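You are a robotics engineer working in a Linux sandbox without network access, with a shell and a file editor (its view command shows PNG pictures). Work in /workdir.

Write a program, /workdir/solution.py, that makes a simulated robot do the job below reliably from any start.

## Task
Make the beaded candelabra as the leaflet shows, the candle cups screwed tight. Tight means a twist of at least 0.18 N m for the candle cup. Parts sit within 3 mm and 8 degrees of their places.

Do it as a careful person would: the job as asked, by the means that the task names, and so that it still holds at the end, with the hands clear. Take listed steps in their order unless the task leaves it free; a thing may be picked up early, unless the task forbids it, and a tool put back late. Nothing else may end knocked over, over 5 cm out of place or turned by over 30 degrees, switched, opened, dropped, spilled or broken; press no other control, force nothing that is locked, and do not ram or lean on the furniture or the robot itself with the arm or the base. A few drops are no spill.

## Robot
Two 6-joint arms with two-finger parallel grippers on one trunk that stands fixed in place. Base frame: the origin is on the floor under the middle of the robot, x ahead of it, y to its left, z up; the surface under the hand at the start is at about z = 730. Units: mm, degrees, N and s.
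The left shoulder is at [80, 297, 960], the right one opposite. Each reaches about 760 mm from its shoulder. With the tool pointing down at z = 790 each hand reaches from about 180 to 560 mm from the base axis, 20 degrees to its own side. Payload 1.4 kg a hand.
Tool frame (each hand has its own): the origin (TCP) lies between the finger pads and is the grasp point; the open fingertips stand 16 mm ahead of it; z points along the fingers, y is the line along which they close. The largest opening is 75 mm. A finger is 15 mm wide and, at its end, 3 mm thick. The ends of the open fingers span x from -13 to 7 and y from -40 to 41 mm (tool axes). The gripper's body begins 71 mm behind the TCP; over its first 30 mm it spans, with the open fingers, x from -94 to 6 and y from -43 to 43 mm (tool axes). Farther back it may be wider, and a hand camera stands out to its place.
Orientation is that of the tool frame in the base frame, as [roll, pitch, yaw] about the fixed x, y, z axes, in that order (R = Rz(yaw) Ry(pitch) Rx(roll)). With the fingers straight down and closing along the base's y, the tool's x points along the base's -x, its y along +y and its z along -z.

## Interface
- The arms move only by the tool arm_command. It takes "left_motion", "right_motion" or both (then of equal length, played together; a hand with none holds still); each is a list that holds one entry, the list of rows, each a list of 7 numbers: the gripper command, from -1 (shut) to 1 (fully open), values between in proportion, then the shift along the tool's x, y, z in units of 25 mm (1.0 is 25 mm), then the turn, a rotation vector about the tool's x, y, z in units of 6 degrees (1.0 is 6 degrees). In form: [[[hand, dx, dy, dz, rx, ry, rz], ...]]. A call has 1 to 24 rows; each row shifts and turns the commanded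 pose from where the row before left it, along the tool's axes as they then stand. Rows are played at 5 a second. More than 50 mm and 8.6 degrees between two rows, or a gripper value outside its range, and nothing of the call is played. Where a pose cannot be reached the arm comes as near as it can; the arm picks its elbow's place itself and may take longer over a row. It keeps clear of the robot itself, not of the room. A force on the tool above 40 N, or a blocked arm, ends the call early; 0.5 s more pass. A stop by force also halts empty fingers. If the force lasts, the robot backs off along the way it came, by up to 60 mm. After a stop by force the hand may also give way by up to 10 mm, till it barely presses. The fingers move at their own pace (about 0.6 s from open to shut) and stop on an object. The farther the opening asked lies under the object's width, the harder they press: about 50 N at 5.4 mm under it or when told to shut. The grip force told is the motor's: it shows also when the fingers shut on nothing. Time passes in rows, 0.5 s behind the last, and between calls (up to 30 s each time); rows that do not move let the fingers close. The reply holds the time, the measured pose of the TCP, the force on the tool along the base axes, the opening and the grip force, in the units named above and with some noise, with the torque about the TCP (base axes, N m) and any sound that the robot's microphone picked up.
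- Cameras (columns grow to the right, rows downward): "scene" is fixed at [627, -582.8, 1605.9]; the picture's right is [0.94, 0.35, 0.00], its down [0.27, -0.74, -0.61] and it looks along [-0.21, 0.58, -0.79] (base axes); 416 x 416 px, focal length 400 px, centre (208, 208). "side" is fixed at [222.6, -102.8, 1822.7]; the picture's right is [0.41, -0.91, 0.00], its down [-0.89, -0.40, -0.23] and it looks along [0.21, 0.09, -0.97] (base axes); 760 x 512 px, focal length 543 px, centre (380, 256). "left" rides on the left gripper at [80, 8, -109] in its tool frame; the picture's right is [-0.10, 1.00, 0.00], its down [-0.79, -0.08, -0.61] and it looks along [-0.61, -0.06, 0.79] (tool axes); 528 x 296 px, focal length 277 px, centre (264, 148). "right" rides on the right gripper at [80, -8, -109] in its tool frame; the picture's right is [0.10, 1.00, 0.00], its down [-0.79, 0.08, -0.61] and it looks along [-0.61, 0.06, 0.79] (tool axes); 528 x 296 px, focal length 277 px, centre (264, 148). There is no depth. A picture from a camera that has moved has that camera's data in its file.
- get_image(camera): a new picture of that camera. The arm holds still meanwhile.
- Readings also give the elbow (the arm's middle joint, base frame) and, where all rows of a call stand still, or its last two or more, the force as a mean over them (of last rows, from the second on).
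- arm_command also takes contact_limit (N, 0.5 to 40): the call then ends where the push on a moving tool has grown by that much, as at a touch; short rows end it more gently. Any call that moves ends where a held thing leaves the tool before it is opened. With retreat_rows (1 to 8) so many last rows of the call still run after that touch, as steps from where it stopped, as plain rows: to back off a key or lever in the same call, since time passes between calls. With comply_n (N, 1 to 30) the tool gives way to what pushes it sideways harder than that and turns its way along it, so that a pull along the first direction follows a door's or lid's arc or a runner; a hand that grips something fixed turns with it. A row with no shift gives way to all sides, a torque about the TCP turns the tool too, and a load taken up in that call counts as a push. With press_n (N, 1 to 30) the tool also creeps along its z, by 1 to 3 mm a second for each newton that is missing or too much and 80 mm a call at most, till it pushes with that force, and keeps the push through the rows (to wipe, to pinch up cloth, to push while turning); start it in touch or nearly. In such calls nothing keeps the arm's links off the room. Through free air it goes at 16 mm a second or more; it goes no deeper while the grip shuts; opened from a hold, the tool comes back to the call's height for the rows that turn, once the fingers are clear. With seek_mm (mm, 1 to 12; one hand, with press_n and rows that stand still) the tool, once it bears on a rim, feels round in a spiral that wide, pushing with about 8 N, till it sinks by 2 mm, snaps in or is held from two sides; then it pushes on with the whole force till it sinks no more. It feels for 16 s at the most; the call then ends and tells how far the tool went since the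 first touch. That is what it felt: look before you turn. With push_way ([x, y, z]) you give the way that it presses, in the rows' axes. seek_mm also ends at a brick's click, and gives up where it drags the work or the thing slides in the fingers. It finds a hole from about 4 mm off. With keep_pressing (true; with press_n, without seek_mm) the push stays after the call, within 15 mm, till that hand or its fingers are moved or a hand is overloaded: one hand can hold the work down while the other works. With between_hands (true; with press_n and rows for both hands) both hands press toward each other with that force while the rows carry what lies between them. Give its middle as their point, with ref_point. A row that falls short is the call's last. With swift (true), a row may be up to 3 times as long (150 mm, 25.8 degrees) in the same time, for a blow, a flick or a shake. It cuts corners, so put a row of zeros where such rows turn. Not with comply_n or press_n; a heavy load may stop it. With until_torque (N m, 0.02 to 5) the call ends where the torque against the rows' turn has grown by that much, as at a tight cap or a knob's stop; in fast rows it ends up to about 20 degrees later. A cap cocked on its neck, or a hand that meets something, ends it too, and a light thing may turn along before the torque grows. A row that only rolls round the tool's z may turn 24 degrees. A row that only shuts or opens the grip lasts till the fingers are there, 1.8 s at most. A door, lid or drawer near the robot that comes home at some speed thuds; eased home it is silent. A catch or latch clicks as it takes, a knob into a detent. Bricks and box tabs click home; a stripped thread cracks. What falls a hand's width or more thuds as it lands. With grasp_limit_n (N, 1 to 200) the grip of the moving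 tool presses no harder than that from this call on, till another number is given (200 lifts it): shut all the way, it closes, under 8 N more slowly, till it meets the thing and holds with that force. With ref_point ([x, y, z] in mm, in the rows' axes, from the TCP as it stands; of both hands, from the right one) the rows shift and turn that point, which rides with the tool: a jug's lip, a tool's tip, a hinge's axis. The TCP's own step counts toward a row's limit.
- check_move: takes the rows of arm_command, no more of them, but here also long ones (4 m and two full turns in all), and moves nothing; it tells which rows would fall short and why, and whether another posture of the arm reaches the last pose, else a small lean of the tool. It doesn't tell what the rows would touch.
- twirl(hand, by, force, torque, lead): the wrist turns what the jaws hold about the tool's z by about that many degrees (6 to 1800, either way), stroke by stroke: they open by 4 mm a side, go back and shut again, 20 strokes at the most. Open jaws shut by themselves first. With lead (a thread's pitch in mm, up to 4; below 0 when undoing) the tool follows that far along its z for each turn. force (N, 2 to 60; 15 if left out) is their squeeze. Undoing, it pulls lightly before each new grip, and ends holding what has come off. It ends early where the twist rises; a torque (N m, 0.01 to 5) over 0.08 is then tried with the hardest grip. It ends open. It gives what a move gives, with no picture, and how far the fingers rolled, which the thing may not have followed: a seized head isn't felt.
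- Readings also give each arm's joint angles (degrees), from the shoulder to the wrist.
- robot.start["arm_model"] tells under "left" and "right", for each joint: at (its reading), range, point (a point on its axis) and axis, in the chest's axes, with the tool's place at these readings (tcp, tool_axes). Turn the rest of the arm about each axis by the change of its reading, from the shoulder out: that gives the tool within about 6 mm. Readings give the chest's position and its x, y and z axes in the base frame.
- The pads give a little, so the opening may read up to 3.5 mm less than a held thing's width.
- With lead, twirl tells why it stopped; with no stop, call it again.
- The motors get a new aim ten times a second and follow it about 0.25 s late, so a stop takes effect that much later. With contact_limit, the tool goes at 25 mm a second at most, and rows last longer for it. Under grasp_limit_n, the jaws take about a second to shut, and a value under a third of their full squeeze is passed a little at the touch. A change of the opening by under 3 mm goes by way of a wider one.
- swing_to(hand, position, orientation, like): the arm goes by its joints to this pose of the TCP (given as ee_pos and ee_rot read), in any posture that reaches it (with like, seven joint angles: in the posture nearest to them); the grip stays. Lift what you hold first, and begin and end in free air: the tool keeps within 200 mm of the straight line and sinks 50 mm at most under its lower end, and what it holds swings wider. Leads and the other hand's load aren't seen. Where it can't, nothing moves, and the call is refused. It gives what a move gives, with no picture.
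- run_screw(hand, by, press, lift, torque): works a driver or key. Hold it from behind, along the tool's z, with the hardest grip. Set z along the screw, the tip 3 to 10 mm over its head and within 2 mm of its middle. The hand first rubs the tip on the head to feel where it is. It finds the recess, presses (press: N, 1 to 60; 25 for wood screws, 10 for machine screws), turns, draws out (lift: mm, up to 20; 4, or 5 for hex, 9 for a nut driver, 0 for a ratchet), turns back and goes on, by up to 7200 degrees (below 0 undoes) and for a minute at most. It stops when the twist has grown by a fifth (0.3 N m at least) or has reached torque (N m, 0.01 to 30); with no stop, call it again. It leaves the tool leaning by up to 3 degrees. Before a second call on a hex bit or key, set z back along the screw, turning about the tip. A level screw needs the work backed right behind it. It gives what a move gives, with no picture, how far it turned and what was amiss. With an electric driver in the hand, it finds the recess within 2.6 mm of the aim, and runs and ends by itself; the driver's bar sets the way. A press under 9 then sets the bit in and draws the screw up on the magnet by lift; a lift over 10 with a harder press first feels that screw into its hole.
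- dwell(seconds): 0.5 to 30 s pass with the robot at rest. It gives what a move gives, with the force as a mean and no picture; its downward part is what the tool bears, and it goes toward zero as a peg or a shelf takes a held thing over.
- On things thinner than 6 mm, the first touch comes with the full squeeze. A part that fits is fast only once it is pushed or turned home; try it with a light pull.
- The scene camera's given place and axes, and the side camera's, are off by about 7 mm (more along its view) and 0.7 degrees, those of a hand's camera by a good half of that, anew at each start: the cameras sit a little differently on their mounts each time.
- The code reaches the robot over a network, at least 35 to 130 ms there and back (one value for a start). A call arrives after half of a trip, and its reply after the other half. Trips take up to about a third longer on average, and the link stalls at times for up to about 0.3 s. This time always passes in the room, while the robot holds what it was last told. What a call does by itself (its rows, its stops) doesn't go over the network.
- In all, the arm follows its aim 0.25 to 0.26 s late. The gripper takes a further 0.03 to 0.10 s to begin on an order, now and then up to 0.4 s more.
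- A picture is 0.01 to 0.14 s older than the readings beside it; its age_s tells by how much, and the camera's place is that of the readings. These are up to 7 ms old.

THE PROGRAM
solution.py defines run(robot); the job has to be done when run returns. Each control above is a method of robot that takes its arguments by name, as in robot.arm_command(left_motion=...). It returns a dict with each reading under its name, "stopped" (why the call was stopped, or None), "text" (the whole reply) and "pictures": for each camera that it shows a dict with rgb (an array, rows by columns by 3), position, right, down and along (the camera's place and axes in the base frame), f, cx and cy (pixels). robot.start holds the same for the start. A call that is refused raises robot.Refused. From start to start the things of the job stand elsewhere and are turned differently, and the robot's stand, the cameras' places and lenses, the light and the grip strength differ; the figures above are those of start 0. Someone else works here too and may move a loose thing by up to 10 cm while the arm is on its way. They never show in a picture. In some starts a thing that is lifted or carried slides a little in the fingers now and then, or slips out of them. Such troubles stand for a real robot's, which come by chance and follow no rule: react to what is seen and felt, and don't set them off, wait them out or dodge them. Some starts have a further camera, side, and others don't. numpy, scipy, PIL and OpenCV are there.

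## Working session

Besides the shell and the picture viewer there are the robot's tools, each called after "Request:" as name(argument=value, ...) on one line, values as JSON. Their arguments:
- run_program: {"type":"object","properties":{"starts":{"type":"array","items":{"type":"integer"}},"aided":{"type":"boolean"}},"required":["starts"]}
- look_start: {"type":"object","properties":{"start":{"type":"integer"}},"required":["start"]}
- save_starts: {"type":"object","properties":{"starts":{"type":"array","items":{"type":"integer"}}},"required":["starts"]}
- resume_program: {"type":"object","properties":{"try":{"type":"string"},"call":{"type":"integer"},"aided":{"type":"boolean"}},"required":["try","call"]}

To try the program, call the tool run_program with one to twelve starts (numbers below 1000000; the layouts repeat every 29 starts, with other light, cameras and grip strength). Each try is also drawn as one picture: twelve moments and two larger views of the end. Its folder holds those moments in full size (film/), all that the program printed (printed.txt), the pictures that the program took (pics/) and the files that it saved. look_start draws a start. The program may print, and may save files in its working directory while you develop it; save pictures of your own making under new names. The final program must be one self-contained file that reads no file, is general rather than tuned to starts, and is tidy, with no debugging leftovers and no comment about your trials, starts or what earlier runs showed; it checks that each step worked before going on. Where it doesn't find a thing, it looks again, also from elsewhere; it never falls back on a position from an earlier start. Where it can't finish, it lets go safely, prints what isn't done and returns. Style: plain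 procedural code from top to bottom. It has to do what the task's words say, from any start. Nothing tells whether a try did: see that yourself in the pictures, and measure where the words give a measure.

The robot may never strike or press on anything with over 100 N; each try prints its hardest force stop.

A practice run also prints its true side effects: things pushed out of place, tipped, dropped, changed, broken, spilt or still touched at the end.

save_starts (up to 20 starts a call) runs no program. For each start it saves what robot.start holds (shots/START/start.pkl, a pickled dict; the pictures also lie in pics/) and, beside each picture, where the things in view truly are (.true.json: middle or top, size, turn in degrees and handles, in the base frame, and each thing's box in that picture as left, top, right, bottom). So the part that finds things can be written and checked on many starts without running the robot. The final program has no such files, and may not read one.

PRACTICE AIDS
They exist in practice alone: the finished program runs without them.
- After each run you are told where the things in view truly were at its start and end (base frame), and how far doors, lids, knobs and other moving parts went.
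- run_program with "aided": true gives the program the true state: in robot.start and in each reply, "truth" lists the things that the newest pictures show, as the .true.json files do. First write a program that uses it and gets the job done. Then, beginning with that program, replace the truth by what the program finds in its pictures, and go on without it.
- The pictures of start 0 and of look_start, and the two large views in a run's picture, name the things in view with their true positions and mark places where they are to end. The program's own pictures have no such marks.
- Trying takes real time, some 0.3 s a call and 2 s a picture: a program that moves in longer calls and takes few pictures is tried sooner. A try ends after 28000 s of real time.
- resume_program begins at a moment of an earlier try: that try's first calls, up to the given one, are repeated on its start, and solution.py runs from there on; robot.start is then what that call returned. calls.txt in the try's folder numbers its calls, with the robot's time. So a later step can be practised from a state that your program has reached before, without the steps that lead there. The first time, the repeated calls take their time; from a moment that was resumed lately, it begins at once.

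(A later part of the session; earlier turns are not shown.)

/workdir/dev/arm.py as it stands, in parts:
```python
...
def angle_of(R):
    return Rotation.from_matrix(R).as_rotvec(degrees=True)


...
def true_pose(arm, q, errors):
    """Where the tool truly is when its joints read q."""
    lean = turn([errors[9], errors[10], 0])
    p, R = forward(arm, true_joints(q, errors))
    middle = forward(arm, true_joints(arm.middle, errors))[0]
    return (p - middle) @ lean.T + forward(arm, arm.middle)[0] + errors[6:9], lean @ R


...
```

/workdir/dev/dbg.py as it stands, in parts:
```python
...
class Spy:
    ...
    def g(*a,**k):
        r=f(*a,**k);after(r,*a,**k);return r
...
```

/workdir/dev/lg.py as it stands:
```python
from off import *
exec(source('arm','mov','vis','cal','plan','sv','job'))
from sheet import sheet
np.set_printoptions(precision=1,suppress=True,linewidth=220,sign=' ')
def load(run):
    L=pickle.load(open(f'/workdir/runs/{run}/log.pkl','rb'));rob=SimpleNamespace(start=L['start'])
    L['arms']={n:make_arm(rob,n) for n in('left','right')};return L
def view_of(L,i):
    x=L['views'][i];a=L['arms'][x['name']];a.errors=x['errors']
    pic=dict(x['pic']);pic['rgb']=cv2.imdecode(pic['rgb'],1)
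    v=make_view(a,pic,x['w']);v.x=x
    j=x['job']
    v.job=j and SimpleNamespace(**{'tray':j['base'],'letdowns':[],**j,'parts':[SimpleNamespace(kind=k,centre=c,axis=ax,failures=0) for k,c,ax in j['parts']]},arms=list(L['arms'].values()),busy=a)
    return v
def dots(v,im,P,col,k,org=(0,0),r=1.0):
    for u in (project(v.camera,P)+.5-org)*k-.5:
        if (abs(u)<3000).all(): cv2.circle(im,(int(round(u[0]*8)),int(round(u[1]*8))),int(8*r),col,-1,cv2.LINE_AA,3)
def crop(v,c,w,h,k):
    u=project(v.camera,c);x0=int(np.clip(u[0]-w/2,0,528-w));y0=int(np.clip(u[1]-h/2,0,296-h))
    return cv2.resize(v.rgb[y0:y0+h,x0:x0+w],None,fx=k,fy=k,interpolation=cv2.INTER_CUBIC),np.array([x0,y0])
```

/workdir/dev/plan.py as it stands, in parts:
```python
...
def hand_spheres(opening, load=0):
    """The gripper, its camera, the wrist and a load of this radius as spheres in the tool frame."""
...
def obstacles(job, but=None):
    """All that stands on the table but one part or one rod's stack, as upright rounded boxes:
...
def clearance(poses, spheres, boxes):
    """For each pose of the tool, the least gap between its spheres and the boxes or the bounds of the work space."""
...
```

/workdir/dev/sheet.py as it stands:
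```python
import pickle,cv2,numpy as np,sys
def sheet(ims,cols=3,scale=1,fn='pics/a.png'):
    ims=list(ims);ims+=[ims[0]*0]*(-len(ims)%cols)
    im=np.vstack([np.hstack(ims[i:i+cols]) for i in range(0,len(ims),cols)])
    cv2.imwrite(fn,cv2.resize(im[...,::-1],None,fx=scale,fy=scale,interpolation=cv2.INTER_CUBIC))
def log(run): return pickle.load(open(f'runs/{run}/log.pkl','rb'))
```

Request:
run_program(starts=[3,32,61,90,35,16,45,21,50,79], aided=true)

```text
start 3: the program ran to its end; ended at 195 s after 128 calls; force stops 0; side effects: none; picture: runs/022_start3/film.png
truly, at the start (base frame, mm): blue round bead middle [466.0, 219.0, 749.0], turned 87.0 degrees; white disc bead middle [702.0, -277.0, 736.0], turned 51.0 degrees; orange barrel bead middle [624.0, -8.0, 751.0], turned -90.0 degrees; drip dish middle [568.0, 409.0, 735.0], turned -41.0 degrees; green large round bead middle [436.0, -136.0, 752.0], turned -133.0 degrees; white disc bead middle [637.0, 99.0, 745.0], turned 104.0 degrees; red lantern bead middle [449.0, -30.0, 749.0], turned 20.0 degrees; orange barrel bead middle [414.0, 56.0, 751.0], turned 95.0 degrees; red lantern bead middle [612.0, -313.0, 740.0], turned -1.0 degrees; blue round bead middle [336.0, 73.0, 740.0], turned -50.0 degrees; drip dish middle [633.0, 163.0, 744.0], turned -79.0 degrees; blue round bead middle [344.0, 6.0, 740.0], turned -133.0 degrees; white disc bead middle [440.0, 136.0, 745.0], turned -146.0 degrees; orange barrel bead middle [794.0, -199.0, 742.0], turned 18.0 degrees; drip dish middle [516.0, -325.0, 735.0], turned 159.0 degrees; candle cup middle [359.0, -134.0, 748.0], turned -45.0 degrees
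truly, at the end (base frame, mm): blue round bead middle [466.0, 219.0, 749.0], turned 87.0 degrees; white disc bead middle [348.0, -197.0, 736.0], turned 38.0 degrees; orange barrel bead middle [624.0, -8.0, 751.0], turned -90.0 degrees; drip dish middle [568.0, 409.0, 735.0], turned -41.0 degrees; green large round bead middle [436.0, -136.0, 752.0], turned -133.0 degrees; white disc bead middle [637.0, 99.0, 745.0], turned 104.0 degrees; red lantern bead middle [449.0, -30.0, 749.0], turned 20.0 degrees; orange barrel bead middle [414.0, 56.0, 751.0], turned 95.0 degrees; red lantern bead middle [612.0, -313.0, 740.0], turned -1.0 degrees; blue round bead middle [336.0, 73.0, 740.0], turned -50.0 degrees; drip dish middle [633.0, 163.0, 744.0], turned -79.0 degrees; blue round bead middle [348.0, 6.0, 740.0], turned -133.0 degrees; white disc bead middle [440.0, 136.0, 745.0], turned -146.0 degrees; orange barrel bead middle [312.0, -98.0, 742.0], turned 117.0 degrees; drip dish middle [516.0, -325.0, 735.0], turned 159.0 degrees; candle cup middle [359.0, -134.0, 748.0], turned -45.0 degrees
end 195.1 {-1: [], 0: [], 1: []}

start 32: the program ran to its end; ended at 201 s after 139 calls; force stops 0; side effects: none; picture: runs/022_start32/film.png
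truly, at the start (base frame, mm): blue round bead middle [466.0, 219.0, 749.0], turned 87.0 degrees; white disc bead middle [702.0, -277.0, 736.0], turned 51.0 degrees; orange barrel bead middle [624.0, -8.0, 751.0], turned -90.0 degrees; drip dish middle [568.0, 409.0, 735.0], turned -41.0 degrees; green large round bead middle [436.0, -136.0, 752.0], turned -133.0 degrees; white disc bead middle [637.0, 99.0, 745.0], turned 104.0 degrees; red lantern bead middle [449.0, -30.0, 749.0], turned 20.0 degrees; orange barrel bead middle [414.0, 56.0, 751.0], turned 95.0 degrees; red lantern bead middle [612.0, -313.0, 740.0], turned -1.0 degrees; blue round bead middle [336.0, 73.0, 740.0], turned -50.0 degrees; drip dish middle [633.0, 163.0, 744.0], turned -79.0 degrees; blue round bead middle [344.0, 6.0, 740.0], turned -133.0 degrees; white disc bead middle [440.0, 136.0, 745.0], turned -146.0 degrees; orange barrel bead middle [794.0, -199.0, 742.0], turned 18.0 degrees; drip dish middle [516.0, -325.0, 735.0], turned 159.0 degrees; candle cup middle [359.0, -134.0, 748.0], turned -45.0 degrees
truly, at the end (base frame, mm): blue round bead middle [466.0, 219.0, 749.0], turned 87.0 degrees; white disc bead middle [350.0, -199.0, 736.0], turned 38.0 degrees; orange barrel bead middle [624.0, -8.0, 751.0], turned -90.0 degrees; drip dish middle [568.0, 409.0, 735.0], turned -41.0 degrees; green large round bead middle [436.0, -136.0, 752.0], turned -133.0 degrees; white disc bead middle [637.0, 99.0, 745.0], turned 104.0 degrees; red lantern bead middle [449.0, -30.0, 749.0], turned 20.0 degrees; orange barrel bead middle [414.0, 56.0, 751.0], turned 95.0 degrees; red lantern bead middle [612.0, -313.0, 740.0], turned -1.0 degrees; blue round bead middle [336.0,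 73.0, 740.0], turned -50.0 degrees; drip dish middle [633.0, 163.0, 744.0], turned -79.0 degrees; blue round bead middle [344.0, 6.0, 740.0], turned -133.0 degrees; white disc bead middle [440.0, 136.0, 745.0], turned -146.0 degrees; orange barrel bead middle [310.0, -72.0, 742.0], turned 30.0 degrees; drip dish middle [516.0, -325.0, 735.0], turned 159.0 degrees; candle cup middle [359.0, -134.0, 748.0], turned -45.0 degrees
end 201.2 {-1: [], 0: [], 1: []}

start 61: the program ran to its end; ended at 189 s after 125 calls; force stops 0; side effects: none; picture: runs/022_start61/film.png
truly, at the start (base frame, mm): blue round bead middle [466.0, 219.0, 749.0], turned 87.0 degrees; white disc bead middle [702.0, -277.0, 736.0], turned 51.0 degrees; orange barrel bead middle [624.0, -8.0, 751.0], turned -90.0 degrees; drip dish middle [568.0, 409.0, 735.0], turned -41.0 degrees; green large round bead middle [436.0, -136.0, 752.0], turned -133.0 degrees; white disc bead middle [637.0, 99.0, 745.0], turned 104.0 degrees; red lantern bead middle [449.0, -30.0, 749.0], turned 20.0 degrees; orange barrel bead middle [414.0, 56.0, 751.0], turned 95.0 degrees; red lantern bead middle [612.0, -313.0, 740.0], turned -1.0 degrees; blue round bead middle [336.0, 73.0, 740.0], turned -50.0 degrees; drip dish middle [633.0, 163.0, 744.0], turned -79.0 degrees; blue round bead middle [344.0, 6.0, 740.0], turned -133.0 degrees; white disc bead middle [440.0, 136.0, 745.0], turned -146.0 degrees; orange barrel bead middle [794.0, -199.0, 742.0], turned 18.0 degrees; drip dish middle [516.0, -325.0, 735.0], turned 159.0 degrees; candle cup middle [359.0, -134.0, 748.0], turned -45.0 degrees
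truly, at the end (base frame, mm): blue round bead middle [466.0, 219.0, 749.0], turned 87.0 degrees; white disc bead middle [348.0, -199.0, 736.0], turned 38.0 degrees; orange barrel bead middle [624.0, -8.0, 751.0], turned -90.0 degrees; drip dish middle [568.0, 409.0, 735.0], turned -41.0 degrees; green large round bead middle [436.0, -136.0, 752.0], turned -133.0 degrees; white disc bead middle [637.0, 99.0, 745.0], turned 104.0 degrees; red lantern bead middle [449.0, -30.0, 749.0], turned 20.0 degrees; orange barrel bead middle [414.0, 56.0, 751.0], turned 95.0 degrees; red lantern bead middle [612.0, -313.0, 740.0], turned -1.0 degrees; blue round bead middle [336.0, 73.0, 740.0], turned -50.0 degrees; drip dish middle [633.0, 163.0, 744.0], turned -79.0 degrees; blue round bead middle [344.0, 6.0, 740.0], turned -133.0 degrees; white disc bead middle [440.0, 136.0, 745.0], turned -146.0 degrees; orange barrel bead middle [311.0, -72.0, 742.0], turned 29.0 degrees; drip dish middle [516.0, -325.0, 735.0], turned 159.0 degrees; candle cup middle [359.0, -134.0, 748.0], turned -45.0 degrees
end 188.8 {-1: [], 0: [], 1: []}

start 90: the program ran to its end; ended at 193 s after 126 calls; force stops 0; side effects: none; picture: runs/022_start90/film.png
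truly, at the start (base frame, mm): blue round bead middle [466.0, 219.0, 749.0], turned 87.0 degrees; white disc bead middle [702.0, -277.0, 736.0], turned 51.0 degrees; orange barrel bead middle [624.0, -8.0, 751.0], turned -89.0 degrees; drip dish middle [568.0, 409.0, 735.0], turned -41.0 degrees; green large round bead middle [436.0, -136.0, 752.0], turned -133.0 degrees; white disc bead middle [637.0, 99.0, 745.0], turned 104.0 degrees; red lantern bead middle [449.0, -30.0, 749.0], turned 20.0 degrees; orange barrel bead middle [414.0, 56.0, 751.0], turned 95.0 degrees; red lantern bead middle [612.0, -313.0, 740.0], turned 0.0 degrees; blue round bead middle [336.0, 73.0, 740.0], turned -50.0 degrees; drip dish middle [633.0, 163.0, 744.0], turned -79.0 degrees; blue round bead middle [344.0, 6.0, 740.0], turned -133.0 degrees; white disc bead middle [440.0, 136.0, 745.0], turned -146.0 degrees; orange barrel bead middle [794.0, -198.0, 742.0], turned 18.0 degrees; drip dish middle [516.0, -325.0, 735.0], turned 159.0 degrees; candle cup middle [359.0, -134.0, 748.0], turned -45.0 degrees
truly, at the end (base frame, mm): blue round bead middle [466.0, 219.0, 749.0], turned 87.0 degrees; white disc bead middle [351.0, -199.0, 736.0], turned 38.0 degrees; orange barrel bead middle [624.0, -8.0, 751.0], turned -89.0 degrees; drip dish middle [568.0, 409.0, 735.0], turned -41.0 degrees; green large round bead middle [436.0, -136.0, 752.0], turned -133.0 degrees; white disc bead middle [637.0, 99.0, 745.0], turned 104.0 degrees; red lantern bead middle [449.0, -30.0, 749.0], turned 20.0 degrees; orange barrel bead middle [414.0, 56.0, 751.0], turned 95.0 degrees; red lantern bead middle [612.0, -313.0, 740.0], turned 0.0 degrees; blue round bead middle [341.0, 73.0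, 740.0], turned -53.0 degrees; drip dish middle [633.0, 163.0, 744.0], turned -79.0 degrees; blue round bead middle [344.0, 6.0, 740.0], turned -133.0 degrees; white disc bead middle [440.0, 136.0, 745.0], turned -146.0 degrees; orange barrel bead middle [313.0, -46.0, 742.0], turned 123.0 degrees; drip dish middle [516.0, -325.0, 735.0], turned 159.0 degrees; candle cup middle [359.0, -134.0, 748.0], turned -45.0 degrees
end 192.5 {-1: [], 0: [], 1: []}

start 35: the program ran to its end; ended at 216 s after 153 calls; force stops 0; side effects: none; picture: runs/022_start35/film.png
truly, at the start (base frame, mm): blue round bead middle [350.0, 43.0, 740.0], turned -76.0 degrees; white disc bead middle [557.0, -321.0, 736.0], turned 122.0 degrees; orange barrel bead middle [532.0, 313.0, 751.0], turned 134.0 degrees; drip dish middle [544.0, 414.0, 735.0], turned -173.0 degrees; green large round bead middle [380.0, -298.0, 743.0], turned -139.0 degrees; white disc bead middle [636.0, 44.0, 745.0], turned -90.0 degrees; red lantern bead middle [440.0, 38.0, 749.0], turned 178.0 degrees; orange barrel bead middle [698.0, 381.0, 742.0], turned 69.0 degrees; red lantern bead middle [382.0, -162.0, 742.0], turned 55.0 degrees; blue round bead middle [460.0, 393.0, 740.0], turned 67.0 degrees; drip dish middle [754.0, 298.0, 735.0], turned 44.0 degrees; blue round bead middle [730.0, -281.0, 740.0], turned -73.0 degrees; white disc bead middle [344.0, 239.0, 736.0], turned 75.0 degrees; orange barrel bead middle [414.0, -75.0, 751.0], turned -90.0 degrees; drip dish middle [476.0, -120.0, 744.0], turned 34.0 degrees; candle cup middle [649.0, -35.0, 757.0], turned 5.0 degrees
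truly, at the end (base frame, mm): blue round bead middle [350.0, 43.0, 740.0], turned -76.0 degrees; white disc bead middle [557.0, -321.0, 736.0], turned 122.0 degrees; orange barrel bead middle [532.0, 313.0, 751.0], turned 134.0 degrees; drip dish middle [544.0, 414.0, 735.0], turned -173.0 degrees; green large round bead middle [380.0, -298.0, 743.0], turned -139.0 degrees; white disc bead middle [636.0, 44.0, 745.0], turned -90.0 degrees; red lantern bead middle [440.0, 38.0, 749.0], turned 178.0 degrees; orange barrel bead middle [722.0, 350.0, 742.0], turned 68.0 degrees; red lantern bead middle [382.0, -162.0, 742.0], turned 55.0 degrees; blue round bead middle [460.0, 393.0, 740.0], turned 67.0 degrees; drip dish middle [314.0, -8.0, 735.0], turned -17.0 degrees; blue round bead middle [688.0, -282.0, 740.0], turned -73.0 degrees; white disc bead middle [344.0, 239.0, 736.0], turned 75.0 degrees; orange barrel bead middle [414.0, -75.0, 751.0], turned -90.0 degrees; drip dish middle [476.0, -120.0, 744.0], turned 34.0 degrees; candle cup middle [452.0, -25.0, 757.0], turned 16.0 degrees
end 216.3 {-1: [], 0: [], 1: []}

start 16: the program ran to its end; ended at 228 s after 162 calls; force stops 0; side effects: none; picture: runs/022_start16/film.png
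truly, at the start (base frame, mm): blue round bead middle [643.0, 34.0, 749.0], turned -160.0 degrees; white disc bead middle [738.0, -247.0, 736.0], turned 17.0 degrees; orange barrel bead middle [765.0, 302.0, 742.0], turned -117.0 degrees; drip dish middle [634.0, 171.0, 744.0], turned 156.0 degrees; green large round bead middle [503.0, -299.0, 743.0], turned -48.0 degrees; white disc bead middle [438.0, 245.0, 745.0], turned 74.0 degrees; red lantern bead middle [353.0, 119.0, 740.0], turned 35.0 degrees; orange barrel bead middle [574.0, 270.0, 751.0], turned -93.0 degrees; red lantern bead middle [459.0, 157.0, 749.0], turned -168.0 degrees; blue round bead middle [706.0, 336.0, 740.0], turned 124.0 degrees; drip dish middle [331.0, -40.0, 735.0], turned -97.0 degrees; blue round bead middle [626.0, -153.0, 749.0], turned -66.0 degrees; white disc bead middle [574.0, 383.0, 736.0], turned 133.0 degrees; orange barrel bead middle [383.0, -304.0, 742.0], turned 112.0 degrees; drip dish middle [432.0, -137.0, 744.0], turned -27.0 degrees; candle cup middle [576.0, -298.0, 748.0], turned -132.0 degrees
truly, at the end (base frame, mm): blue round bead middle [452.0, 75.0, 749.0], turned -165.0 degrees; white disc bead middle [453.0, -76.0, 745.0], turned 40.0 degrees; orange barrel bead middle [453.0, 0.0, 751.0], turned -143.0 degrees; drip dish middle [634.0, 171.0, 744.0], turned 156.0 degrees; green large round bead middle [503.0, -299.0, 743.0], turned -48.0 degrees; white disc bead middle [438.0, 245.0, 745.0], turned 74.0 degrees; red lantern bead middle [353.0, 119.0, 740.0], turned 35.0 degrees; orange barrel bead middle [574.0, 270.0, 751.0], turned -93.0 degrees; red lantern bead middle [459.0, 157.0, 749.0], turned -168.0 degrees; blue round bead middle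 [354.0, 24.0, 740.0], turned 78.0 degrees; drip dish middle [331.0, -40.0, 735.0], turned -97.0 degrees; blue round bead middle [626.0, -153.0, 749.0], turned -66.0 degrees; white disc bead middle [574.0, 383.0, 736.0], turned 133.0 degrees; orange barrel bead middle [383.0, -304.0, 742.0], turned 112.0 degrees; drip dish middle [432.0, -137.0, 744.0], turned -27.0 degrees; candle cup middle [576.0, -298.0, 748.0], turned -132.0 degrees
end 227.8 {-1: [], 0: [], 1: []}

start 45: the program ran to its end; ended at 223 s after 157 calls; force stops 0; side effects: none; picture: runs/022_start45/film.png
truly, at the start (base frame, mm): blue round bead middle [643.0, 34.0, 749.0], turned -160.0 degrees; white disc bead middle [738.0, -246.0, 736.0], turned 17.0 degrees; orange barrel bead middle [764.0, 303.0, 742.0], turned -117.0 degrees; drip dish middle [634.0, 171.0, 744.0], turned 156.0 degrees; green large round bead middle [503.0, -299.0, 743.0], turned -48.0 degrees; white disc bead middle [438.0, 245.0, 745.0], turned 74.0 degrees; red lantern bead middle [353.0, 119.0, 740.0], turned 35.0 degrees; orange barrel bead middle [574.0, 270.0, 751.0], turned -93.0 degrees; red lantern bead middle [459.0, 157.0, 749.0], turned -168.0 degrees; blue round bead middle [706.0, 336.0, 740.0], turned 124.0 degrees; drip dish middle [331.0, -40.0, 735.0], turned -97.0 degrees; blue round bead middle [626.0, -153.0, 749.0], turned -66.0 degrees; white disc bead middle [574.0, 383.0, 736.0], turned 133.0 degrees; orange barrel bead middle [384.0, -303.0, 742.0], turned 112.0 degrees; drip dish middle [432.0, -137.0, 744.0], turned -27.0 degrees; candle cup middle [576.0, -297.0, 748.0], turned -132.0 degrees
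truly, at the end (base frame, mm): blue round bead middle [613.0, -37.0, 749.0], turned 176.0 degrees; white disc bead middle [450.0, -75.0, 745.0], turned 41.0 degrees; orange barrel bead middle [452.0, 1.0, 751.0], turned -144.0 degrees; drip dish middle [634.0, 171.0, 744.0], turned 156.0 degrees; green large round bead middle [503.0, -299.0, 743.0], turned -48.0 degrees; white disc bead middle [438.0, 245.0, 745.0], turned 74.0 degrees; red lantern bead middle [353.0, 119.0, 740.0], turned 35.0 degrees; orange barrel bead middle [574.0, 270.0, 751.0], turned -93.0 degrees; red lantern bead middle [459.0, 157.0, 749.0], turned -168.0 degrees; blue round bead middle [352.0, 23.0, 740.0], turned 78.0 degrees; drip dish middle [331.0, -40.0, 735.0], turned -97.0 degrees; blue round bead middle [626.0, -153.0, 749.0], turned -66.0 degrees; white disc bead middle [574.0, 383.0, 736.0], turned 133.0 degrees; orange barrel bead middle [384.0, -303.0, 742.0], turned 112.0 degrees; drip dish middle [432.0, -137.0, 744.0], turned -27.0 degrees; candle cup middle [576.0, -297.0, 748.0], turned -132.0 degrees
end 223.3 {-1: [], 0: [], 1: []}

start 21: the program ran to its end; ended at 126 s after 93 calls; force stops 0; side effects: none; picture: runs/022_start21/film.png
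truly, at the start (base frame, mm): blue round bead middle [687.0, -32.0, 749.0], turned 102.0 degrees; white disc bead middle [488.0, -359.0, 736.0], turned 170.0 degrees; orange barrel bead middle [580.0, 170.0, 751.0], turned 1.0 degrees; drip dish middle [474.0, 236.0, 744.0], turned 126.0 degrees; green large round bead middle [691.0, -322.0, 743.0], turned -154.0 degrees; white disc bead middle [668.0, 24.0, 745.0], turned -31.0 degrees; red lantern bead middle [397.0, -13.0, 740.0], turned 165.0 degrees; orange barrel bead middle [421.0, 327.0, 742.0], turned -119.0 degrees; red lantern bead middle [352.0, -172.0, 740.0], turned 35.0 degrees; blue round bead middle [474.0, 163.0, 749.0], turned 52.0 degrees; drip dish middle [677.0, 367.0, 735.0], turned 151.0 degrees; blue round bead middle [548.0, -364.0, 740.0], turned 13.0 degrees; white disc bead middle [498.0, 337.0, 736.0], turned -159.0 degrees; orange barrel bead middle [534.0, -273.0, 751.0], turned 91.0 degrees; drip dish middle [546.0, -225.0, 744.0], turned -4.0 degrees; candle cup middle [484.0, -138.0, 757.0], turned 111.0 degrees
truly, at the end (base frame, mm): blue round bead middle [334.0, 1.0, 740.0], turned 132.0 degrees; white disc bead middle [488.0, -359.0, 736.0], turned 170.0 degrees; orange barrel bead middle [580.0, 170.0, 751.0], turned 1.0 degrees; drip dish middle [474.0, 236.0, 744.0], turned 126.0 degrees; green large round bead middle [691.0, -322.0, 743.0], turned -154.0 degrees; white disc bead middle [396.0, -80.0, 736.0], turned -60.0 degrees; red lantern bead middle [397.0, -13.0, 740.0], turned 165.0 degrees; orange barrel bead middle [421.0, 327.0, 742.0], turned -119.0 degrees; red lantern bead middle [352.0, -172.0, 740.0], turned 35.0 degrees; blue round bead middle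 [474.0, 163.0, 749.0], turned 52.0 degrees; drip dish middle [677.0, 367.0, 735.0], turned 151.0 degrees; blue round bead middle [548.0, -364.0, 740.0], turned 13.0 degrees; white disc bead middle [498.0, 337.0, 736.0], turned -159.0 degrees; orange barrel bead middle [534.0, -273.0, 751.0], turned 91.0 degrees; drip dish middle [546.0, -225.0, 744.0], turned -4.0 degrees; candle cup middle [484.0, -138.0, 757.0], turned 111.0 degrees
end 126.3 {-1: [], 0: [], 1: []}

start 50: the program ran to its end; ended at 183 s after 101 calls; force stops 0; side effects: none; picture: runs/022_start50/film.png
truly, at the start (base frame, mm): blue round bead middle [687.0, -32.0, 749.0], turned 102.0 degrees; white disc bead middle [488.0, -359.0, 736.0], turned 170.0 degrees; orange barrel bead middle [580.0, 170.0, 751.0], turned 1.0 degrees; drip dish middle [474.0, 236.0, 744.0], turned 126.0 degrees; green large round bead middle [691.0, -323.0, 743.0], turned -154.0 degrees; white disc bead middle [668.0, 24.0, 745.0], turned -31.0 degrees; red lantern bead middle [397.0, -13.0, 740.0], turned 165.0 degrees; orange barrel bead middle [421.0, 327.0, 742.0], turned -119.0 degrees; red lantern bead middle [352.0, -172.0, 740.0], turned 35.0 degrees; blue round bead middle [474.0, 163.0, 749.0], turned 52.0 degrees; drip dish middle [677.0, 367.0, 735.0], turned 151.0 degrees; blue round bead middle [548.0, -364.0, 740.0], turned 13.0 degrees; white disc bead middle [498.0, 337.0, 736.0], turned -159.0 degrees; orange barrel bead middle [534.0, -273.0, 751.0], turned 91.0 degrees; drip dish middle [546.0, -225.0, 744.0], turned -4.0 degrees; candle cup middle [484.0, -138.0, 757.0], turned 110.0 degrees
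truly, at the end (base frame, mm): blue round bead middle [331.0, -4.0, 740.0], turned 132.0 degrees; white disc bead middle [488.0, -359.0, 736.0], turned 170.0 degrees; orange barrel bead middle [580.0, 170.0, 751.0], turned 1.0 degrees; drip dish middle [474.0, 236.0, 744.0], turned 126.0 degrees; green large round bead middle [691.0, -323.0, 743.0], turned -154.0 degrees; white disc bead middle [688.0, 20.0, 745.0], turned -38.0 degrees; red lantern bead middle [397.0, -13.0, 740.0], turned 165.0 degrees; orange barrel bead middle [421.0, 327.0, 742.0], turned -119.0 degrees; red lantern bead middle [352.0, -172.0, 740.0], turned 35.0 degrees; blue round bead middle [474.0, 163.0, 749.0], turned 52.0 degrees; drip dish middle [677.0, 367.0, 735.0], turned 151.0 degrees; blue round bead middle [548.0, -364.0, 740.0], turned 13.0 degrees; white disc bead middle [498.0, 337.0, 736.0], turned -159.0 degrees; orange barrel bead middle [534.0, -273.0, 751.0], turned 91.0 degrees; drip dish middle [546.0, -225.0, 744.0], turned -4.0 degrees; candle cup middle [484.0, -138.0, 757.0], turned 111.0 degrees
end 182.7 {-1: [], 0: [], 1: []}

start 79: the program ran to its end; ended at 132 s after 93 calls; force stops 0; side effects: none; picture: runs/022_start79/film.png
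truly, at the start (base frame, mm): blue round bead middle [687.0, -32.0, 749.0], turned 102.0 degrees; white disc bead middle [488.0, -359.0, 736.0], turned 170.0 degrees; orange barrel bead middle [580.0, 170.0, 751.0], turned 1.0 degrees; drip dish middle [474.0, 236.0, 744.0], turned 126.0 degrees; green large round bead middle [691.0, -323.0, 743.0], turned -154.0 degrees; white disc bead middle [668.0, 24.0, 745.0], turned -31.0 degrees; red lantern bead middle [397.0, -13.0, 740.0], turned 165.0 degrees; orange barrel bead middle [421.0, 327.0, 742.0], turned -119.0 degrees; red lantern bead middle [352.0, -172.0, 740.0], turned 35.0 degrees; blue round bead middle [474.0, 163.0, 749.0], turned 52.0 degrees; drip dish middle [677.0, 367.0, 735.0], turned 151.0 degrees; blue round bead middle [548.0, -364.0, 740.0], turned 13.0 degrees; white disc bead middle [498.0, 337.0, 736.0], turned -159.0 degrees; orange barrel bead middle [534.0, -273.0, 751.0], turned 91.0 degrees; drip dish middle [546.0, -225.0, 744.0], turned -4.0 degrees; candle cup middle [484.0, -138.0, 757.0], turned 110.0 degrees
truly, at the end (base frame, mm): blue round bead middle [332.0, 0.0, 740.0], turned 133.0 degrees; white disc bead middle [488.0, -359.0, 736.0], turned 170.0 degrees; orange barrel bead middle [580.0, 170.0, 751.0], turned 1.0 degrees; drip dish middle [474.0, 236.0, 744.0], turned 126.0 degrees; green large round bead middle [691.0, -323.0, 743.0], turned -154.0 degrees; white disc bead middle [395.0, -78.0, 736.0], turned -59.0 degrees; red lantern bead middle [397.0, -13.0, 740.0], turned 165.0 degrees; orange barrel bead middle [421.0, 327.0, 742.0], turned -119.0 degrees; red lantern bead middle [352.0, -172.0, 740.0], turned 35.0 degrees; blue round bead middle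 [474.0, 163.0, 749.0], turned 52.0 degrees; drip dish middle [677.0, 367.0, 735.0], turned 151.0 degrees; blue round bead middle [548.0, -364.0, 740.0], turned 13.0 degrees; white disc bead middle [498.0, 337.0, 736.0], turned -159.0 degrees; orange barrel bead middle [534.0, -273.0, 751.0], turned 91.0 degrees; drip dish middle [546.0, -225.0, 744.0], turned -4.0 degrees; candle cup middle [484.0, -138.0, 757.0], turned 111.0 degrees
end 132.3 {-1: [], 0: [], 1: []}
```

```bash
cd /workdir; cut -c1-230 runs/022_start50/out.txt | head -60; echo; grep -E "NEXT|RAKE|look|close|take|stop" runs/022_start35/out.txt | cut -c1-200 | sed -n 1,40p
```

```text
  57.2 #56 calibrated True (array([581.2,  -3.9,   0.1]), array([ 171., -189.,  228.]), {}, [('dish', 0.97), ('dish', 0.96), ('white', 0.82)])
  57.2 #56    [ 0.5  0.4  0.7 -3.1 -1.4 -0.9 -0.  -1.3 -0.1  0.1 -0.8  0.2 -0.1 -0.1 -0.1 -0.6 -0.   0.4 -0.   0.2 -5.8  1.   7.1 -0.1  0.   0.2]
  57.2 #56    [ 0.1  0.2  0.8 -0.4  0.9 -1.4 -0.6  1.3  0.9  0.  -0.7  0.2 -0.1 -0.1 -0.1 -0.6  0.1  0.5  0.1  0.3  6.5 -3.2 -7.3  0.1 -0.1  0.2]
  57.2 #56 PLAN blue () right [685.5 -30.5 749.4] h17 t47 lift 2 cost 6.2 onto None
  57.2 #56 NEXT blue [685.5 -30.5 749.4] [ 0.  0.  1.] 681
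  57.2 #56 RAKE None
  71.7 #58  look v26 1.17 moved [ 0.6  0.1 -1.4] axis [ 0.  0.  1.] err [-0.9  1.5 -1. ] tilt 0
  78.0 #61  close v27 True [ 2.8  0.9 -0. ] err [ 0.9  2.2 -1.4] tilt 0 elbow 27
  86.1 #64  take [ 3.  -0.  10.1] w 26.0 [(26.7, 6.4), (26.0, 51.7)]
  86.1 #65  held v28 0.97 [  2.2   0.3  10.5] lean [ 1.5  0.9] err [ 1.   4.8 -2.5] tilt 1
  86.1 #65 PUT (array([326.1,  -4.8, 749.5]), 48, array([ 0.,  0.,  1.]))
  99.7 #70  held v29 1.02 [  2.    0.3  11. ] lean [ 1.5  2.2] err [ 2.2  2.7 -1.8] tilt 1
 105.8 #74 PLAN white () left [ 665.5   25.1  745. ] h-18 t47 lift 0 cost 2.4 onto None
 105.8 #74 NEXT white [ 665.5   25.1  745. ] [ 0.  0.  1.] 665
 105.8 #74 RAKE None
 118.2 #78  look v30 0.78 moved [-0.9  0.7  0.4] axis [ 0.  0.  1.] err [-3.4  1.8  0.4] tilt 0
 121.5 #81  close v31 True [-0.3  0.4 -0.6] err [-3.4  1.8  0.4] tilt 0 elbow 41
 127.6 #84  take None [(0.4, 0.1)]
 127.6 #84 PLAN white () left [ 664.6   25.8  745.4] h-42 t47 lift 0 cost 5.5 onto None
 127.6 #84 NEXT white [ 664.6   25.8  745.4] [ 0.  0.  1.] 664
 127.6 #84 RAKE None
 133.6 #86  look v32 0.75 moved [12.4 -1.6  0.2] axis [ 0.  0.  1.] err [-4.   2.2  0.6] tilt 0
 133.6 #86  take None [(0.4, 0.1)]
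 133.6 #86 PLAN white () left [ 677.    24.2  745.6] h-18 t47 lift 0 cost 7.2 onto None
 133.6 #86 NEXT white [ 677.    24.2  745.6] [ 0.  0.  1.] 676
 133.6 #86 RAKE None
 139.7 #88  look v33 0.90 moved [ 0.2 -1.   0.4] axis [ 0.  0.  1.] err [-3.9  1.2  1. ] tilt 0
 166.1 #95  close v34 True [ 0.5  0.5  2.6] err [-3.9  1.2  1. ] tilt 0 elbow 27
 177.4 #99  take None [(0.0, 1.7)]
 177.4 #99 PLAN white () left [ 677.1   23.2  746. ] h-18 t47 lift 0 cost 10.9 onto None
 177.4 #99 NEXT white [ 677.1   23.2  746. ] [ 0.  0.  1.] 676
 177.4 #99 RAKE None
 182.7 #101  look v35 0.78 moved [14.9 -5.2 -2.4] axis [ 0.  0.  1.] err [ 4.  -2.1 -1.3] tilt 0
 182.7 #101  take None [(0.0, 1.7)]
 182.7 #101 PLAN 1 () None
 182.7 #101 NEXT white [ 692.    17.9  743.7] [ 0.  0.  1.] 692
 182.7 #101 RAKE None

  54.5 #56 NEXT dish [ 754.7  300.   735. ] [ 0.  0.  1.] 695
  54.5 #56 RAKE ('left', 'dish', array([ 754.7,  300. ,  735. ]), array([ 0.,  0.,  1.]), (54, 65, -6), np.float64(17.8), 'err [ 0.7  2.   0. ] tilt 0')
  66.6 #59  look v26 0.99 moved [-1.9 -0.2  2.4] axis [ 0.  0.  1.] err [-1.2  1.9  2.4] tilt 0
  82.9 #71 RAKED [('rake<', array([ 3.5,  0. , -0.2])), ('rake<', array([ 2.4, -0.3,  0.9])), ('rake<', array([ 0.1,  0.4, -0.9]))] err [ 1.7  2.6  0.1] tilt 0
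  82.9 #71 NEXT blue [ 731.8 -281.4  740.6] [ 0.  0.  1.] 672
  82.9 #71 RAKE ('right', 'blue', array([ 731.8, -281.4,  740.6]), array([ 0.,  0.,  1.]), (50, 0, 16), np.float64(8.6), 'err [ 1.8 -0.4  0.6] tilt 0')
  91.8 #75  look v30 1.25 moved [ 0.1 -0.  -0.6] axis [ 0.  0.  1.] err [ 1.9 -0.5 -0. ] tilt 0
 107.5 #87 RAKED [('rake<', array([ 2.8,  0. ,  1.5])), ('rake<', array([ 3.2, -0.1,  0.4])), ('rake<', array([-0.6, -0.3, -1.3]))] err [ 3.3  0.2  0.5] tilt 0
 107.5 #87 NEXT dish [ 719.7  302.6  735.1] [ 0.  0.  1.] 660
 114.7 #90  look v34 1.03 moved [ 1.7 -2.7  3.5] axis [ 0.  0.  1.] err [ 3.4 -0.   3.6] tilt 0
 122.4 #92  close v34 False [-5.2  1.7  6.9] err [ 3.4 -0.   3.6] tilt 0 elbow 26
 128.1 #94  take None []
 128.1 #94 NEXT dish [ 721.4  300.   738.6] [ 0.  0.  1.] 661
 129.8 #96  look v35 1.05 moved [-0.7 -0.3 -0.6] axis [ 0.  0.  1.] err [ 2.7 -0.3  3. ] tilt 0
 133.6 #99  close v36 True [-0.5  0.4  0.3] err [ 2.   0.6  3.5] tilt 0 elbow 37
 139.2 #102  take [ 2.3 -0.  10.9] w 43.5 [(44.1, 6.1), (43.5, 49.8)]
 155.2 #111 NEXT cup [649.4 -33.9 757.2] [ 0.  0.  1.] 647
 163.4 #115  look v39 1.05 moved [ 0.  -0.5 -1.9] axis [ 0.  0.  1.] err [ 0.4  0.6 -1.6] tilt 0
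 166.8 #118  close v40 True [ 0.2 -0.3  1.2] err [ 0.5  0.6 -1.3] tilt 0 elbow 57
 170.9 #121  take [  7.3   0.   11.2] w 26.7 [(27.3, 11.9), (26.7, 50.4)]
 179.0 #127   stop sink<put_down stopped in row 7 (right hand): the force on the tool changed by as much as was asked; the comma p [448.7 -26.1 768.5] F [0.6, 0.1, 2.8] w 26.7
 181.3 #129 NEXT orange [ 698.6  383.2  742. ] [ 0.  0.  1.] 644
 187.8 #132  look v43 None
 193.5 #138  take None []
 193.5 #138 NEXT orange [ 760.9  356.6  742.1] [ 0.  0.  1.] 703
 193.5 #138 RAKE ('left', 'orange', array([ 760.9,  356.6,  742.1]), array([ 0.,  0.,  1.]), (66, -65, 16), np.float64(10.8), 'err [ 1.9  0.6  0.1] tilt 0')
 201.0 #141  look v47 1.12 moved [ 0.1  0.6  1.6] axis [ 0.  0.  1.] err [ 2.   1.2  1.6] tilt 0
 216.3 #153 RAKED [('rake<', array([ 2.7,  0.5,  0.3])), ('rake<', array([ 2.2,  0. ,  0.9])), ('rake<', array([ 2. ,  0.4, -1.9]))] err [ 2.8  1.1 -0.2] tilt 0
```

```bash
cd /workdir; cat dev/w33.py; python3 dev/w33.py white 022_start50:30,31,32,33,34,35 022_start21:30,31
```

```text
from lg import *
ims=[]
def add(run,i,k):
    L=load(run);v=view_of(L,i);aim=v.tool[0]+15*ahead_of(v.tool[1])-30*UP
    T=[t for t in v.x['truth'] if NAME.get(t['name'][:4])==k];t=min(T,key=lambda t:np.linalg.norm(t['centre']-aim))
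    c=np.array(t['centre']);s=identify(v.job,[v],k,c+[-3,1,0])
    im,org=crop(v,c,130,90,3)
    if s:
        for (P,W),col in zip(outline(v.camera,k,s.sightings[0].centre,s.axis),((255,0,255),(0,255,255))): dots(v,im,P[::2],col,3,org)
        print(i,s.score,s.centre-c,s.sightings[0].centre-c,np.linalg.eigvalsh(s.sightings[0].information),v.camera[0]-c,v.q)
    im=im[::-1,::-1].copy();cv2.putText(im,f"{i} {t['tilt']} {k}",(3,14),0,.5,(255,0,255),1);ims.append(im)
for a in sys.argv[2:]:
    run,idx=a.split(':')
    for i in idx.split(','): add(run,int(i),sys.argv[1])
sheet(ims,3,1)
30 0.7838918078170642 [-3.1  1.5  0.1] [-4.9  2.2  1.1] [  0.3  15.7  49. ] [-143.8   56.2   66.4] [-25.9  67.   52.6  15.9   6.2  -4.1]
31 0.5259888595371489 [-10.4  -8.8  -0.2] [ -0.7 -13.5  -3. ] [  0.1   5.1  16.7] [-128.9   52.    31.7] [-25.6  76.2  42.1  17.1   6.1  -4.1]
32 0.749024578320092 [-3.3  1.5  0.1] [-4.5  2.7  1. ] [  0.3  19.1  51.2] [-120.5  110.3   67.6] [-20.9  69.8  46.4  20.8 -14.6  15.7]
33 0.8993705187360108 [-2.4  0.5  0.1] [-4.2  1.2  1.3] [  0.4  24.6  58.8] [-143.6   56.8   67.9] [-25.4  71.   44.2  20.    6.2  -4. ]
34 0.41770094555571213 [-2.8  9.7 -0.1] [-0.6  9.  -1. ] [  0.2   5.4  34.6] [-129.2   51.6   27.8] [-25.3  85.5  23.9  26.5   6.2  -4. ]
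35 0.7733910082761691 [ 2.  -1.3 -0.2] [ 5.3 -2.6 -2.1] [  0.3  25.   54.7] [-149.7   59.    66.5] [-25.3  71.9  42.7  20.9   6.   -4. ]
30 0.8657556331020471 [-2.1  2.2  0.1] [-5.1  3.3  2.1] [  0.3  20.6  43. ] [-146.5   56.5   73.8] [-25.7  68.4  50.1  17.3   6.3  -4. ]
31 0.5786771507218276 [-0.7  2.2 -0.1] [ 0.5  1.7 -0.5] [  0.2  18.7  28. ] [-134.3   53.5   38.6] [-25.5  76.9  40.9  18.    6.2  -3.9]
```

View /workdir/pics/a.png

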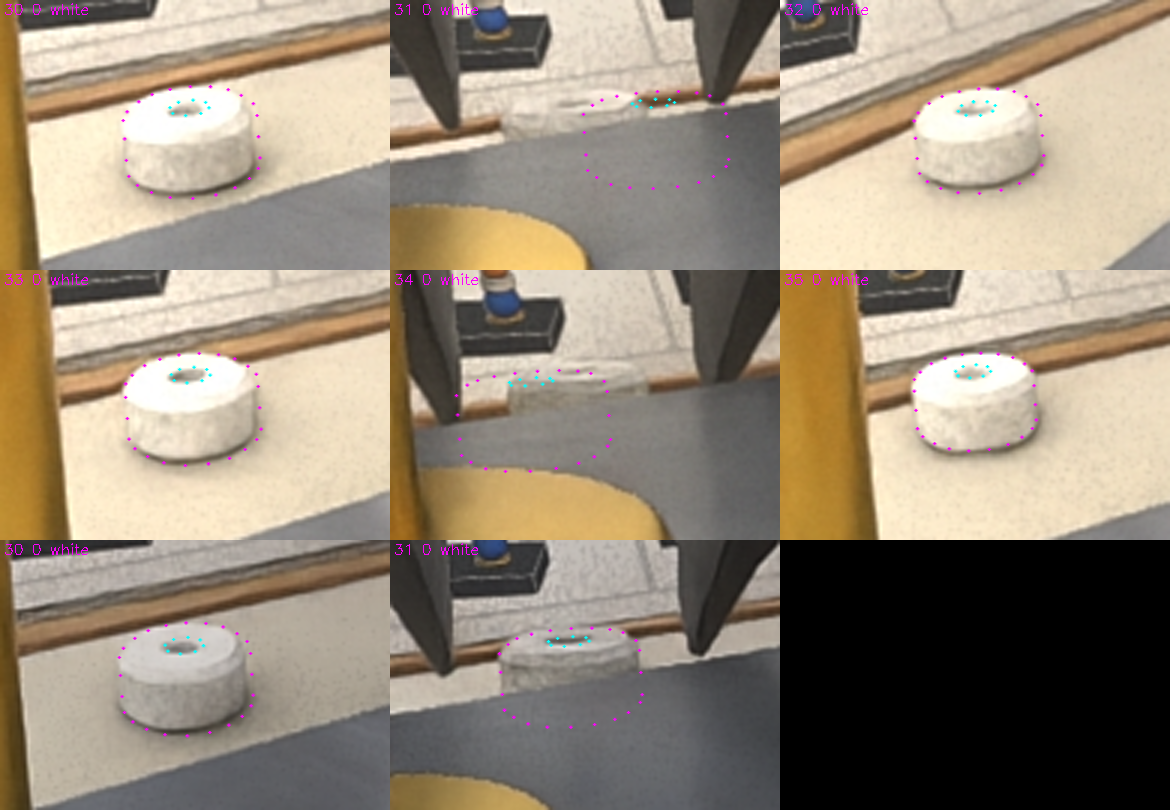

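```bash
cd /workdir; cat > dev/w41.py <<'EOF'
from lg import *
run,t0,t1=sys.argv[1],float(sys.argv[2]),float(sys.argv[3])
L=load(run);V=[x for x in L['views'] if x['job']]
for n in L['arms']:
    X=[x for x in V if x['name']==n]
    if X: L['arms'][n].errors=X[-1]['errors']
j=view_of(L,[i for i,x in enumerate(L['views']) if x['job'] and x['t']<=t1][-1]).job
for c in L['calls']:
    if t0<=c['t']<=t1:
        a=L['arms'][c['name']];p,R=true_pose(a,c['q'],a.errors);g=true_pose(a,c['goal'],a.errors)
        S=hand_spheres(c['w']);B=obstacles(j);gaps=[clearance([(p,R)],S[i:i+1],B)[0] for i in range(len(S))];k=int(np.argmin(gaps));kc=int(np.argmin(gaps[:2]))
        print(f"{c['t']:.1f}",c['who'][:18].ljust(18),p,'aim',g[0]-p,angle_of(R@g[1].T),'F',np.array(c['F']),np.round(c['M'],2).tolist(),f"e{c['q'][2]:.0f} w{c['w']} gap {gaps[k]:.0f}",S[k].round().tolist(),f'cam {gaps[kc]:.0f}',(c['stop'] or '')[:20])
EOF
python3 dev/w41.py 022_start50 117 178 | cut -c1-260; python3 dev/w41.py 022_start35 113 140 | cut -c1-260
```

```text
118.2 travel<take        [ 641.3   32.2  795.8] aim [ 2.4  0.2  0.1] [ 0.2  0.1 -0.1] F [-4.8  2.9  2. ] [0.02, 0.01, -0.02] e52 w40.0 gap 6 [-32.0, -28.0, -95.0, 16.0] cam 55 
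120.6 close_in<take      [ 656.4   27.6  761.6] aim [ 0.6  0.7 -1.4] [-0.   0.  -0.1] F [-3.5  1.7  1. ] [0.05, -0.05, 0.0] e42 w40.0 gap 5 [-8.0, 28.0, -95.0, 16.0] cam 19 
121.5 steer<close_in     [ 656.9   28.8  755.6] aim [ 0.8  0.2 -0.8] [ 0.1  0.1  0.1] F [-6.3  2.9  1.5] [-0.04, -0.01, 0.02] e41 w40.0 gap 3 [4.0, -22.0, 13.0, 2.0] cam 15 
124.5 shut_jaws<take     [ 657.3   29.   756. ] aim [ 0.4  0.1 -1.2] [-0.   0.   0.1] F [-1.2  0.3  0.2] [0.0, 0.03, -0.04] e41 w0.4 gap -2 [-5.0, 2.0, 13.0, 2.0] cam 15 
125.6 open_jaws<let_go   [ 657.5   29.1  756.2] aim [ 0.2  0.  -1.4] [-0.   0.   0.1] F [-1.9  0.5  0.2] [0.03, -0.01, -0.01] e41 w39.3 gap 3 [4.0, 22.0, 13.0, 2.0] cam 15 
127.6 withdraw<let_go    [ 644.6   33.5  794.8] aim [-1.1  0.3  0. ] [-0.1 -0.2  0. ] F [ 3.  -1.4 -0.7] [-0.03, -0.02, 0.03] e52 w39.3 gap 9 [-32.0, -28.0, -95.0, 16.0] cam 52 
133.6 travel<take        [ 648.8   41.9  797.6] aim [-1.1 -0.6 -1.4] [ 0.  -0.1  0.3] F [-5.1  1.6  0.4] [0.0, -0.06, 0.04] e46 w39.3 gap 15 [-8.0, -28.0, -80.0, 16.0] cam 48 
139.7 travel<take        [ 655.    31.3  798. ] aim [ 0.1  0.1 -1.5] [ 0.  -0.2 -0.1] F [ 1.6  0.6  0.6] [0.01, 0.03, -0.01] e44 w39.3 gap 10 [-8.0, -28.0, -95.0, 16.0] cam 47 
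147.8 close_in<take      [ 669.4   26.5  756.5] aim [ 1.1 -1.2  2.9] [ 0.3  0.5 -0.1] F [ 4.3 -1.3 -2.1] [-0.02, 0.03, 0.0] e23 w39.3 gap 4 [4.0, -22.0, 13.0, 2.0] cam 8 
157.1 steer<close_in     [ 672.    24.8  759.2] aim [-0.3 -0.6 -1. ] [-0.1 -0.3 -0. ] F [-1.7  0.4  1.8] [-0.03, 0.0, 0.01] e23 w39.3 gap 6 [15.0, 0.0, -122.0, 10.0] cam 7 
166.1 steer<close_in     [ 671.1   25.6  758. ] aim [-0.9 -0.9 -3.6] [-0.1 -0.5  0.1] F [-5.9  2.5  0.9] [-0.03, -0.01, 0.02] e27 w39.3 gap 5 [4.0, -22.0, 13.0, 2.0] cam 6 
169.0 shut_jaws<take     [ 670.    26.7  753.8] aim [ 0.3 -2.   0.6] [ 0.1  0.2 -0. ] F [ 2.4 -1.1 -0.2] [0.0, 0.02, -0.02] e24 w0.0 gap -2 [4.0, 2.0, 2.0, 2.0] cam 4 
170.2 open_jaws<let_go   [ 670.1   26.4  752.7] aim [ 0.2 -1.7  1.6] [ 0.2  0.4 -0. ] F [ 4.5 -1.7 -1.2] [0.05, 0.03, 0.0] e22 w40.0 gap -0 [4.0, -22.0, 13.0, 2.0] cam 4 
177.4 withdraw<let_go    [ 657.1   30.   794.6] aim [-1.2 -0.6 -0.4] [-0.1 -0.1 -0.2] F [ 2.  -1.5  0.6] [-0.02, -0.02, -0.03] e42 w40.0 gap 9 [-8.0, -28.0, -95.0, 16.0] cam 44 
114.7 travel<take        [ 696.5  302.8  787. ] aim [ 1.4 -0.3  0.3] [-0.4  0.1  0.1] F [ 5.3 -0.5 -0.6] [-0.03, 0.06, 0.07] e42 w58.9 gap 34 [-50.0, -39.0, -44.0, 10.0] cam 39 
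122.4 close_in<take      [ 709.4  301.7  757.8] aim [ 3.  -1.4  1.2] [-0.4  0.6 -0. ] F [ 4.6 -0.8 -0.5] [-0.03, 0.03, 0.0] e26 w58.9 gap 19 [87.0, 7.0, -119.0, 14.0] cam 19 
123.3 open_jaws<let_go   [ 709.4  301.7  757.8] aim [ 3.  -1.4  1.2] [-0.4  0.6 -0. ] F [ 3.3  0.  -0.9] [-0.01, 0.02, -0.02] e26 w58.9 gap 19 [87.0, 7.0, -119.0, 14.0] cam 19 
128.1 withdraw<let_go    [ 697.1  300.8  798.9] aim [-1.1 -0.4 -1. ] [-0.3 -0.2  0. ] F [ 3.1  0.2 -0.3] [-0.04, -0.03, 0.01] e42 w58.9 gap 32 [-5.0, -31.0, 13.0, 2.0] cam 50 
129.8 travel<take        [ 698.2  295.3  790.3] aim [ 1.2  0.   0.1] [-0.2  0.  -0.3] F [ 3.3 -0.5 -0.4] [-0.01, 0.02, -0.05] e50 w58.9 gap 26 [-50.0, -39.0, -44.0, 10.0] cam 41 
132.8 close_in<take      [ 713.5  297.8  753.8] aim [ 0.8  0.5 -1.4] [-0.2  0.2 -0.1] F [-1.3 -0.7  0.5] [-0.02, 0.01, 0.03] e37 w58.9 gap 15 [-35.0, -39.0, -44.0, 10.0] cam 19 
133.6 steer<close_in     [ 713.8  298.6  748.6] aim [ 0.6  1.2 -1.2] [-0.2  0.2  0. ] F [-2.6  0.8  0.5] [0.01, 0.02, 0.01] e37 w58.9 gap 14 [87.0, 7.0, -119.0, 14.0] cam 14 
135.6 shut_jaws<take     [ 713.8  299.4  747.6] aim [ 0.6  0.4 -0.3] [-0.1 -0.1  0.1] F [ 0.8  0.2 -0.6] [0.01, 0.0, 0.01] e38 w44.1 gap 12 [87.0, 7.0, -119.0, 14.0] cam 12 
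136.8 shut_jaws<take     [ 713.7  299.4  747.6] aim [ 0.7  0.4 -0.2] [-0.1  0.1  0.1] F [-0.3 -0.1 -0.3] [0.01, -0.03, 0.01] e37 w43.5 gap 12 [87.0, 7.0, -119.0, 14.0] cam 12 
139.2 withdraw<take      [ 699.6  296.5  786.4] aim [ 0.1  0.2  1. ] [-0.2  0.  -0.1] F [ 4.3 -0.3 -1.4] [-0.02, -0.04, -0.03] e49 w43.5 gap 31 [-50.0, -32.0, -44.0, 10.0] cam 38 
```

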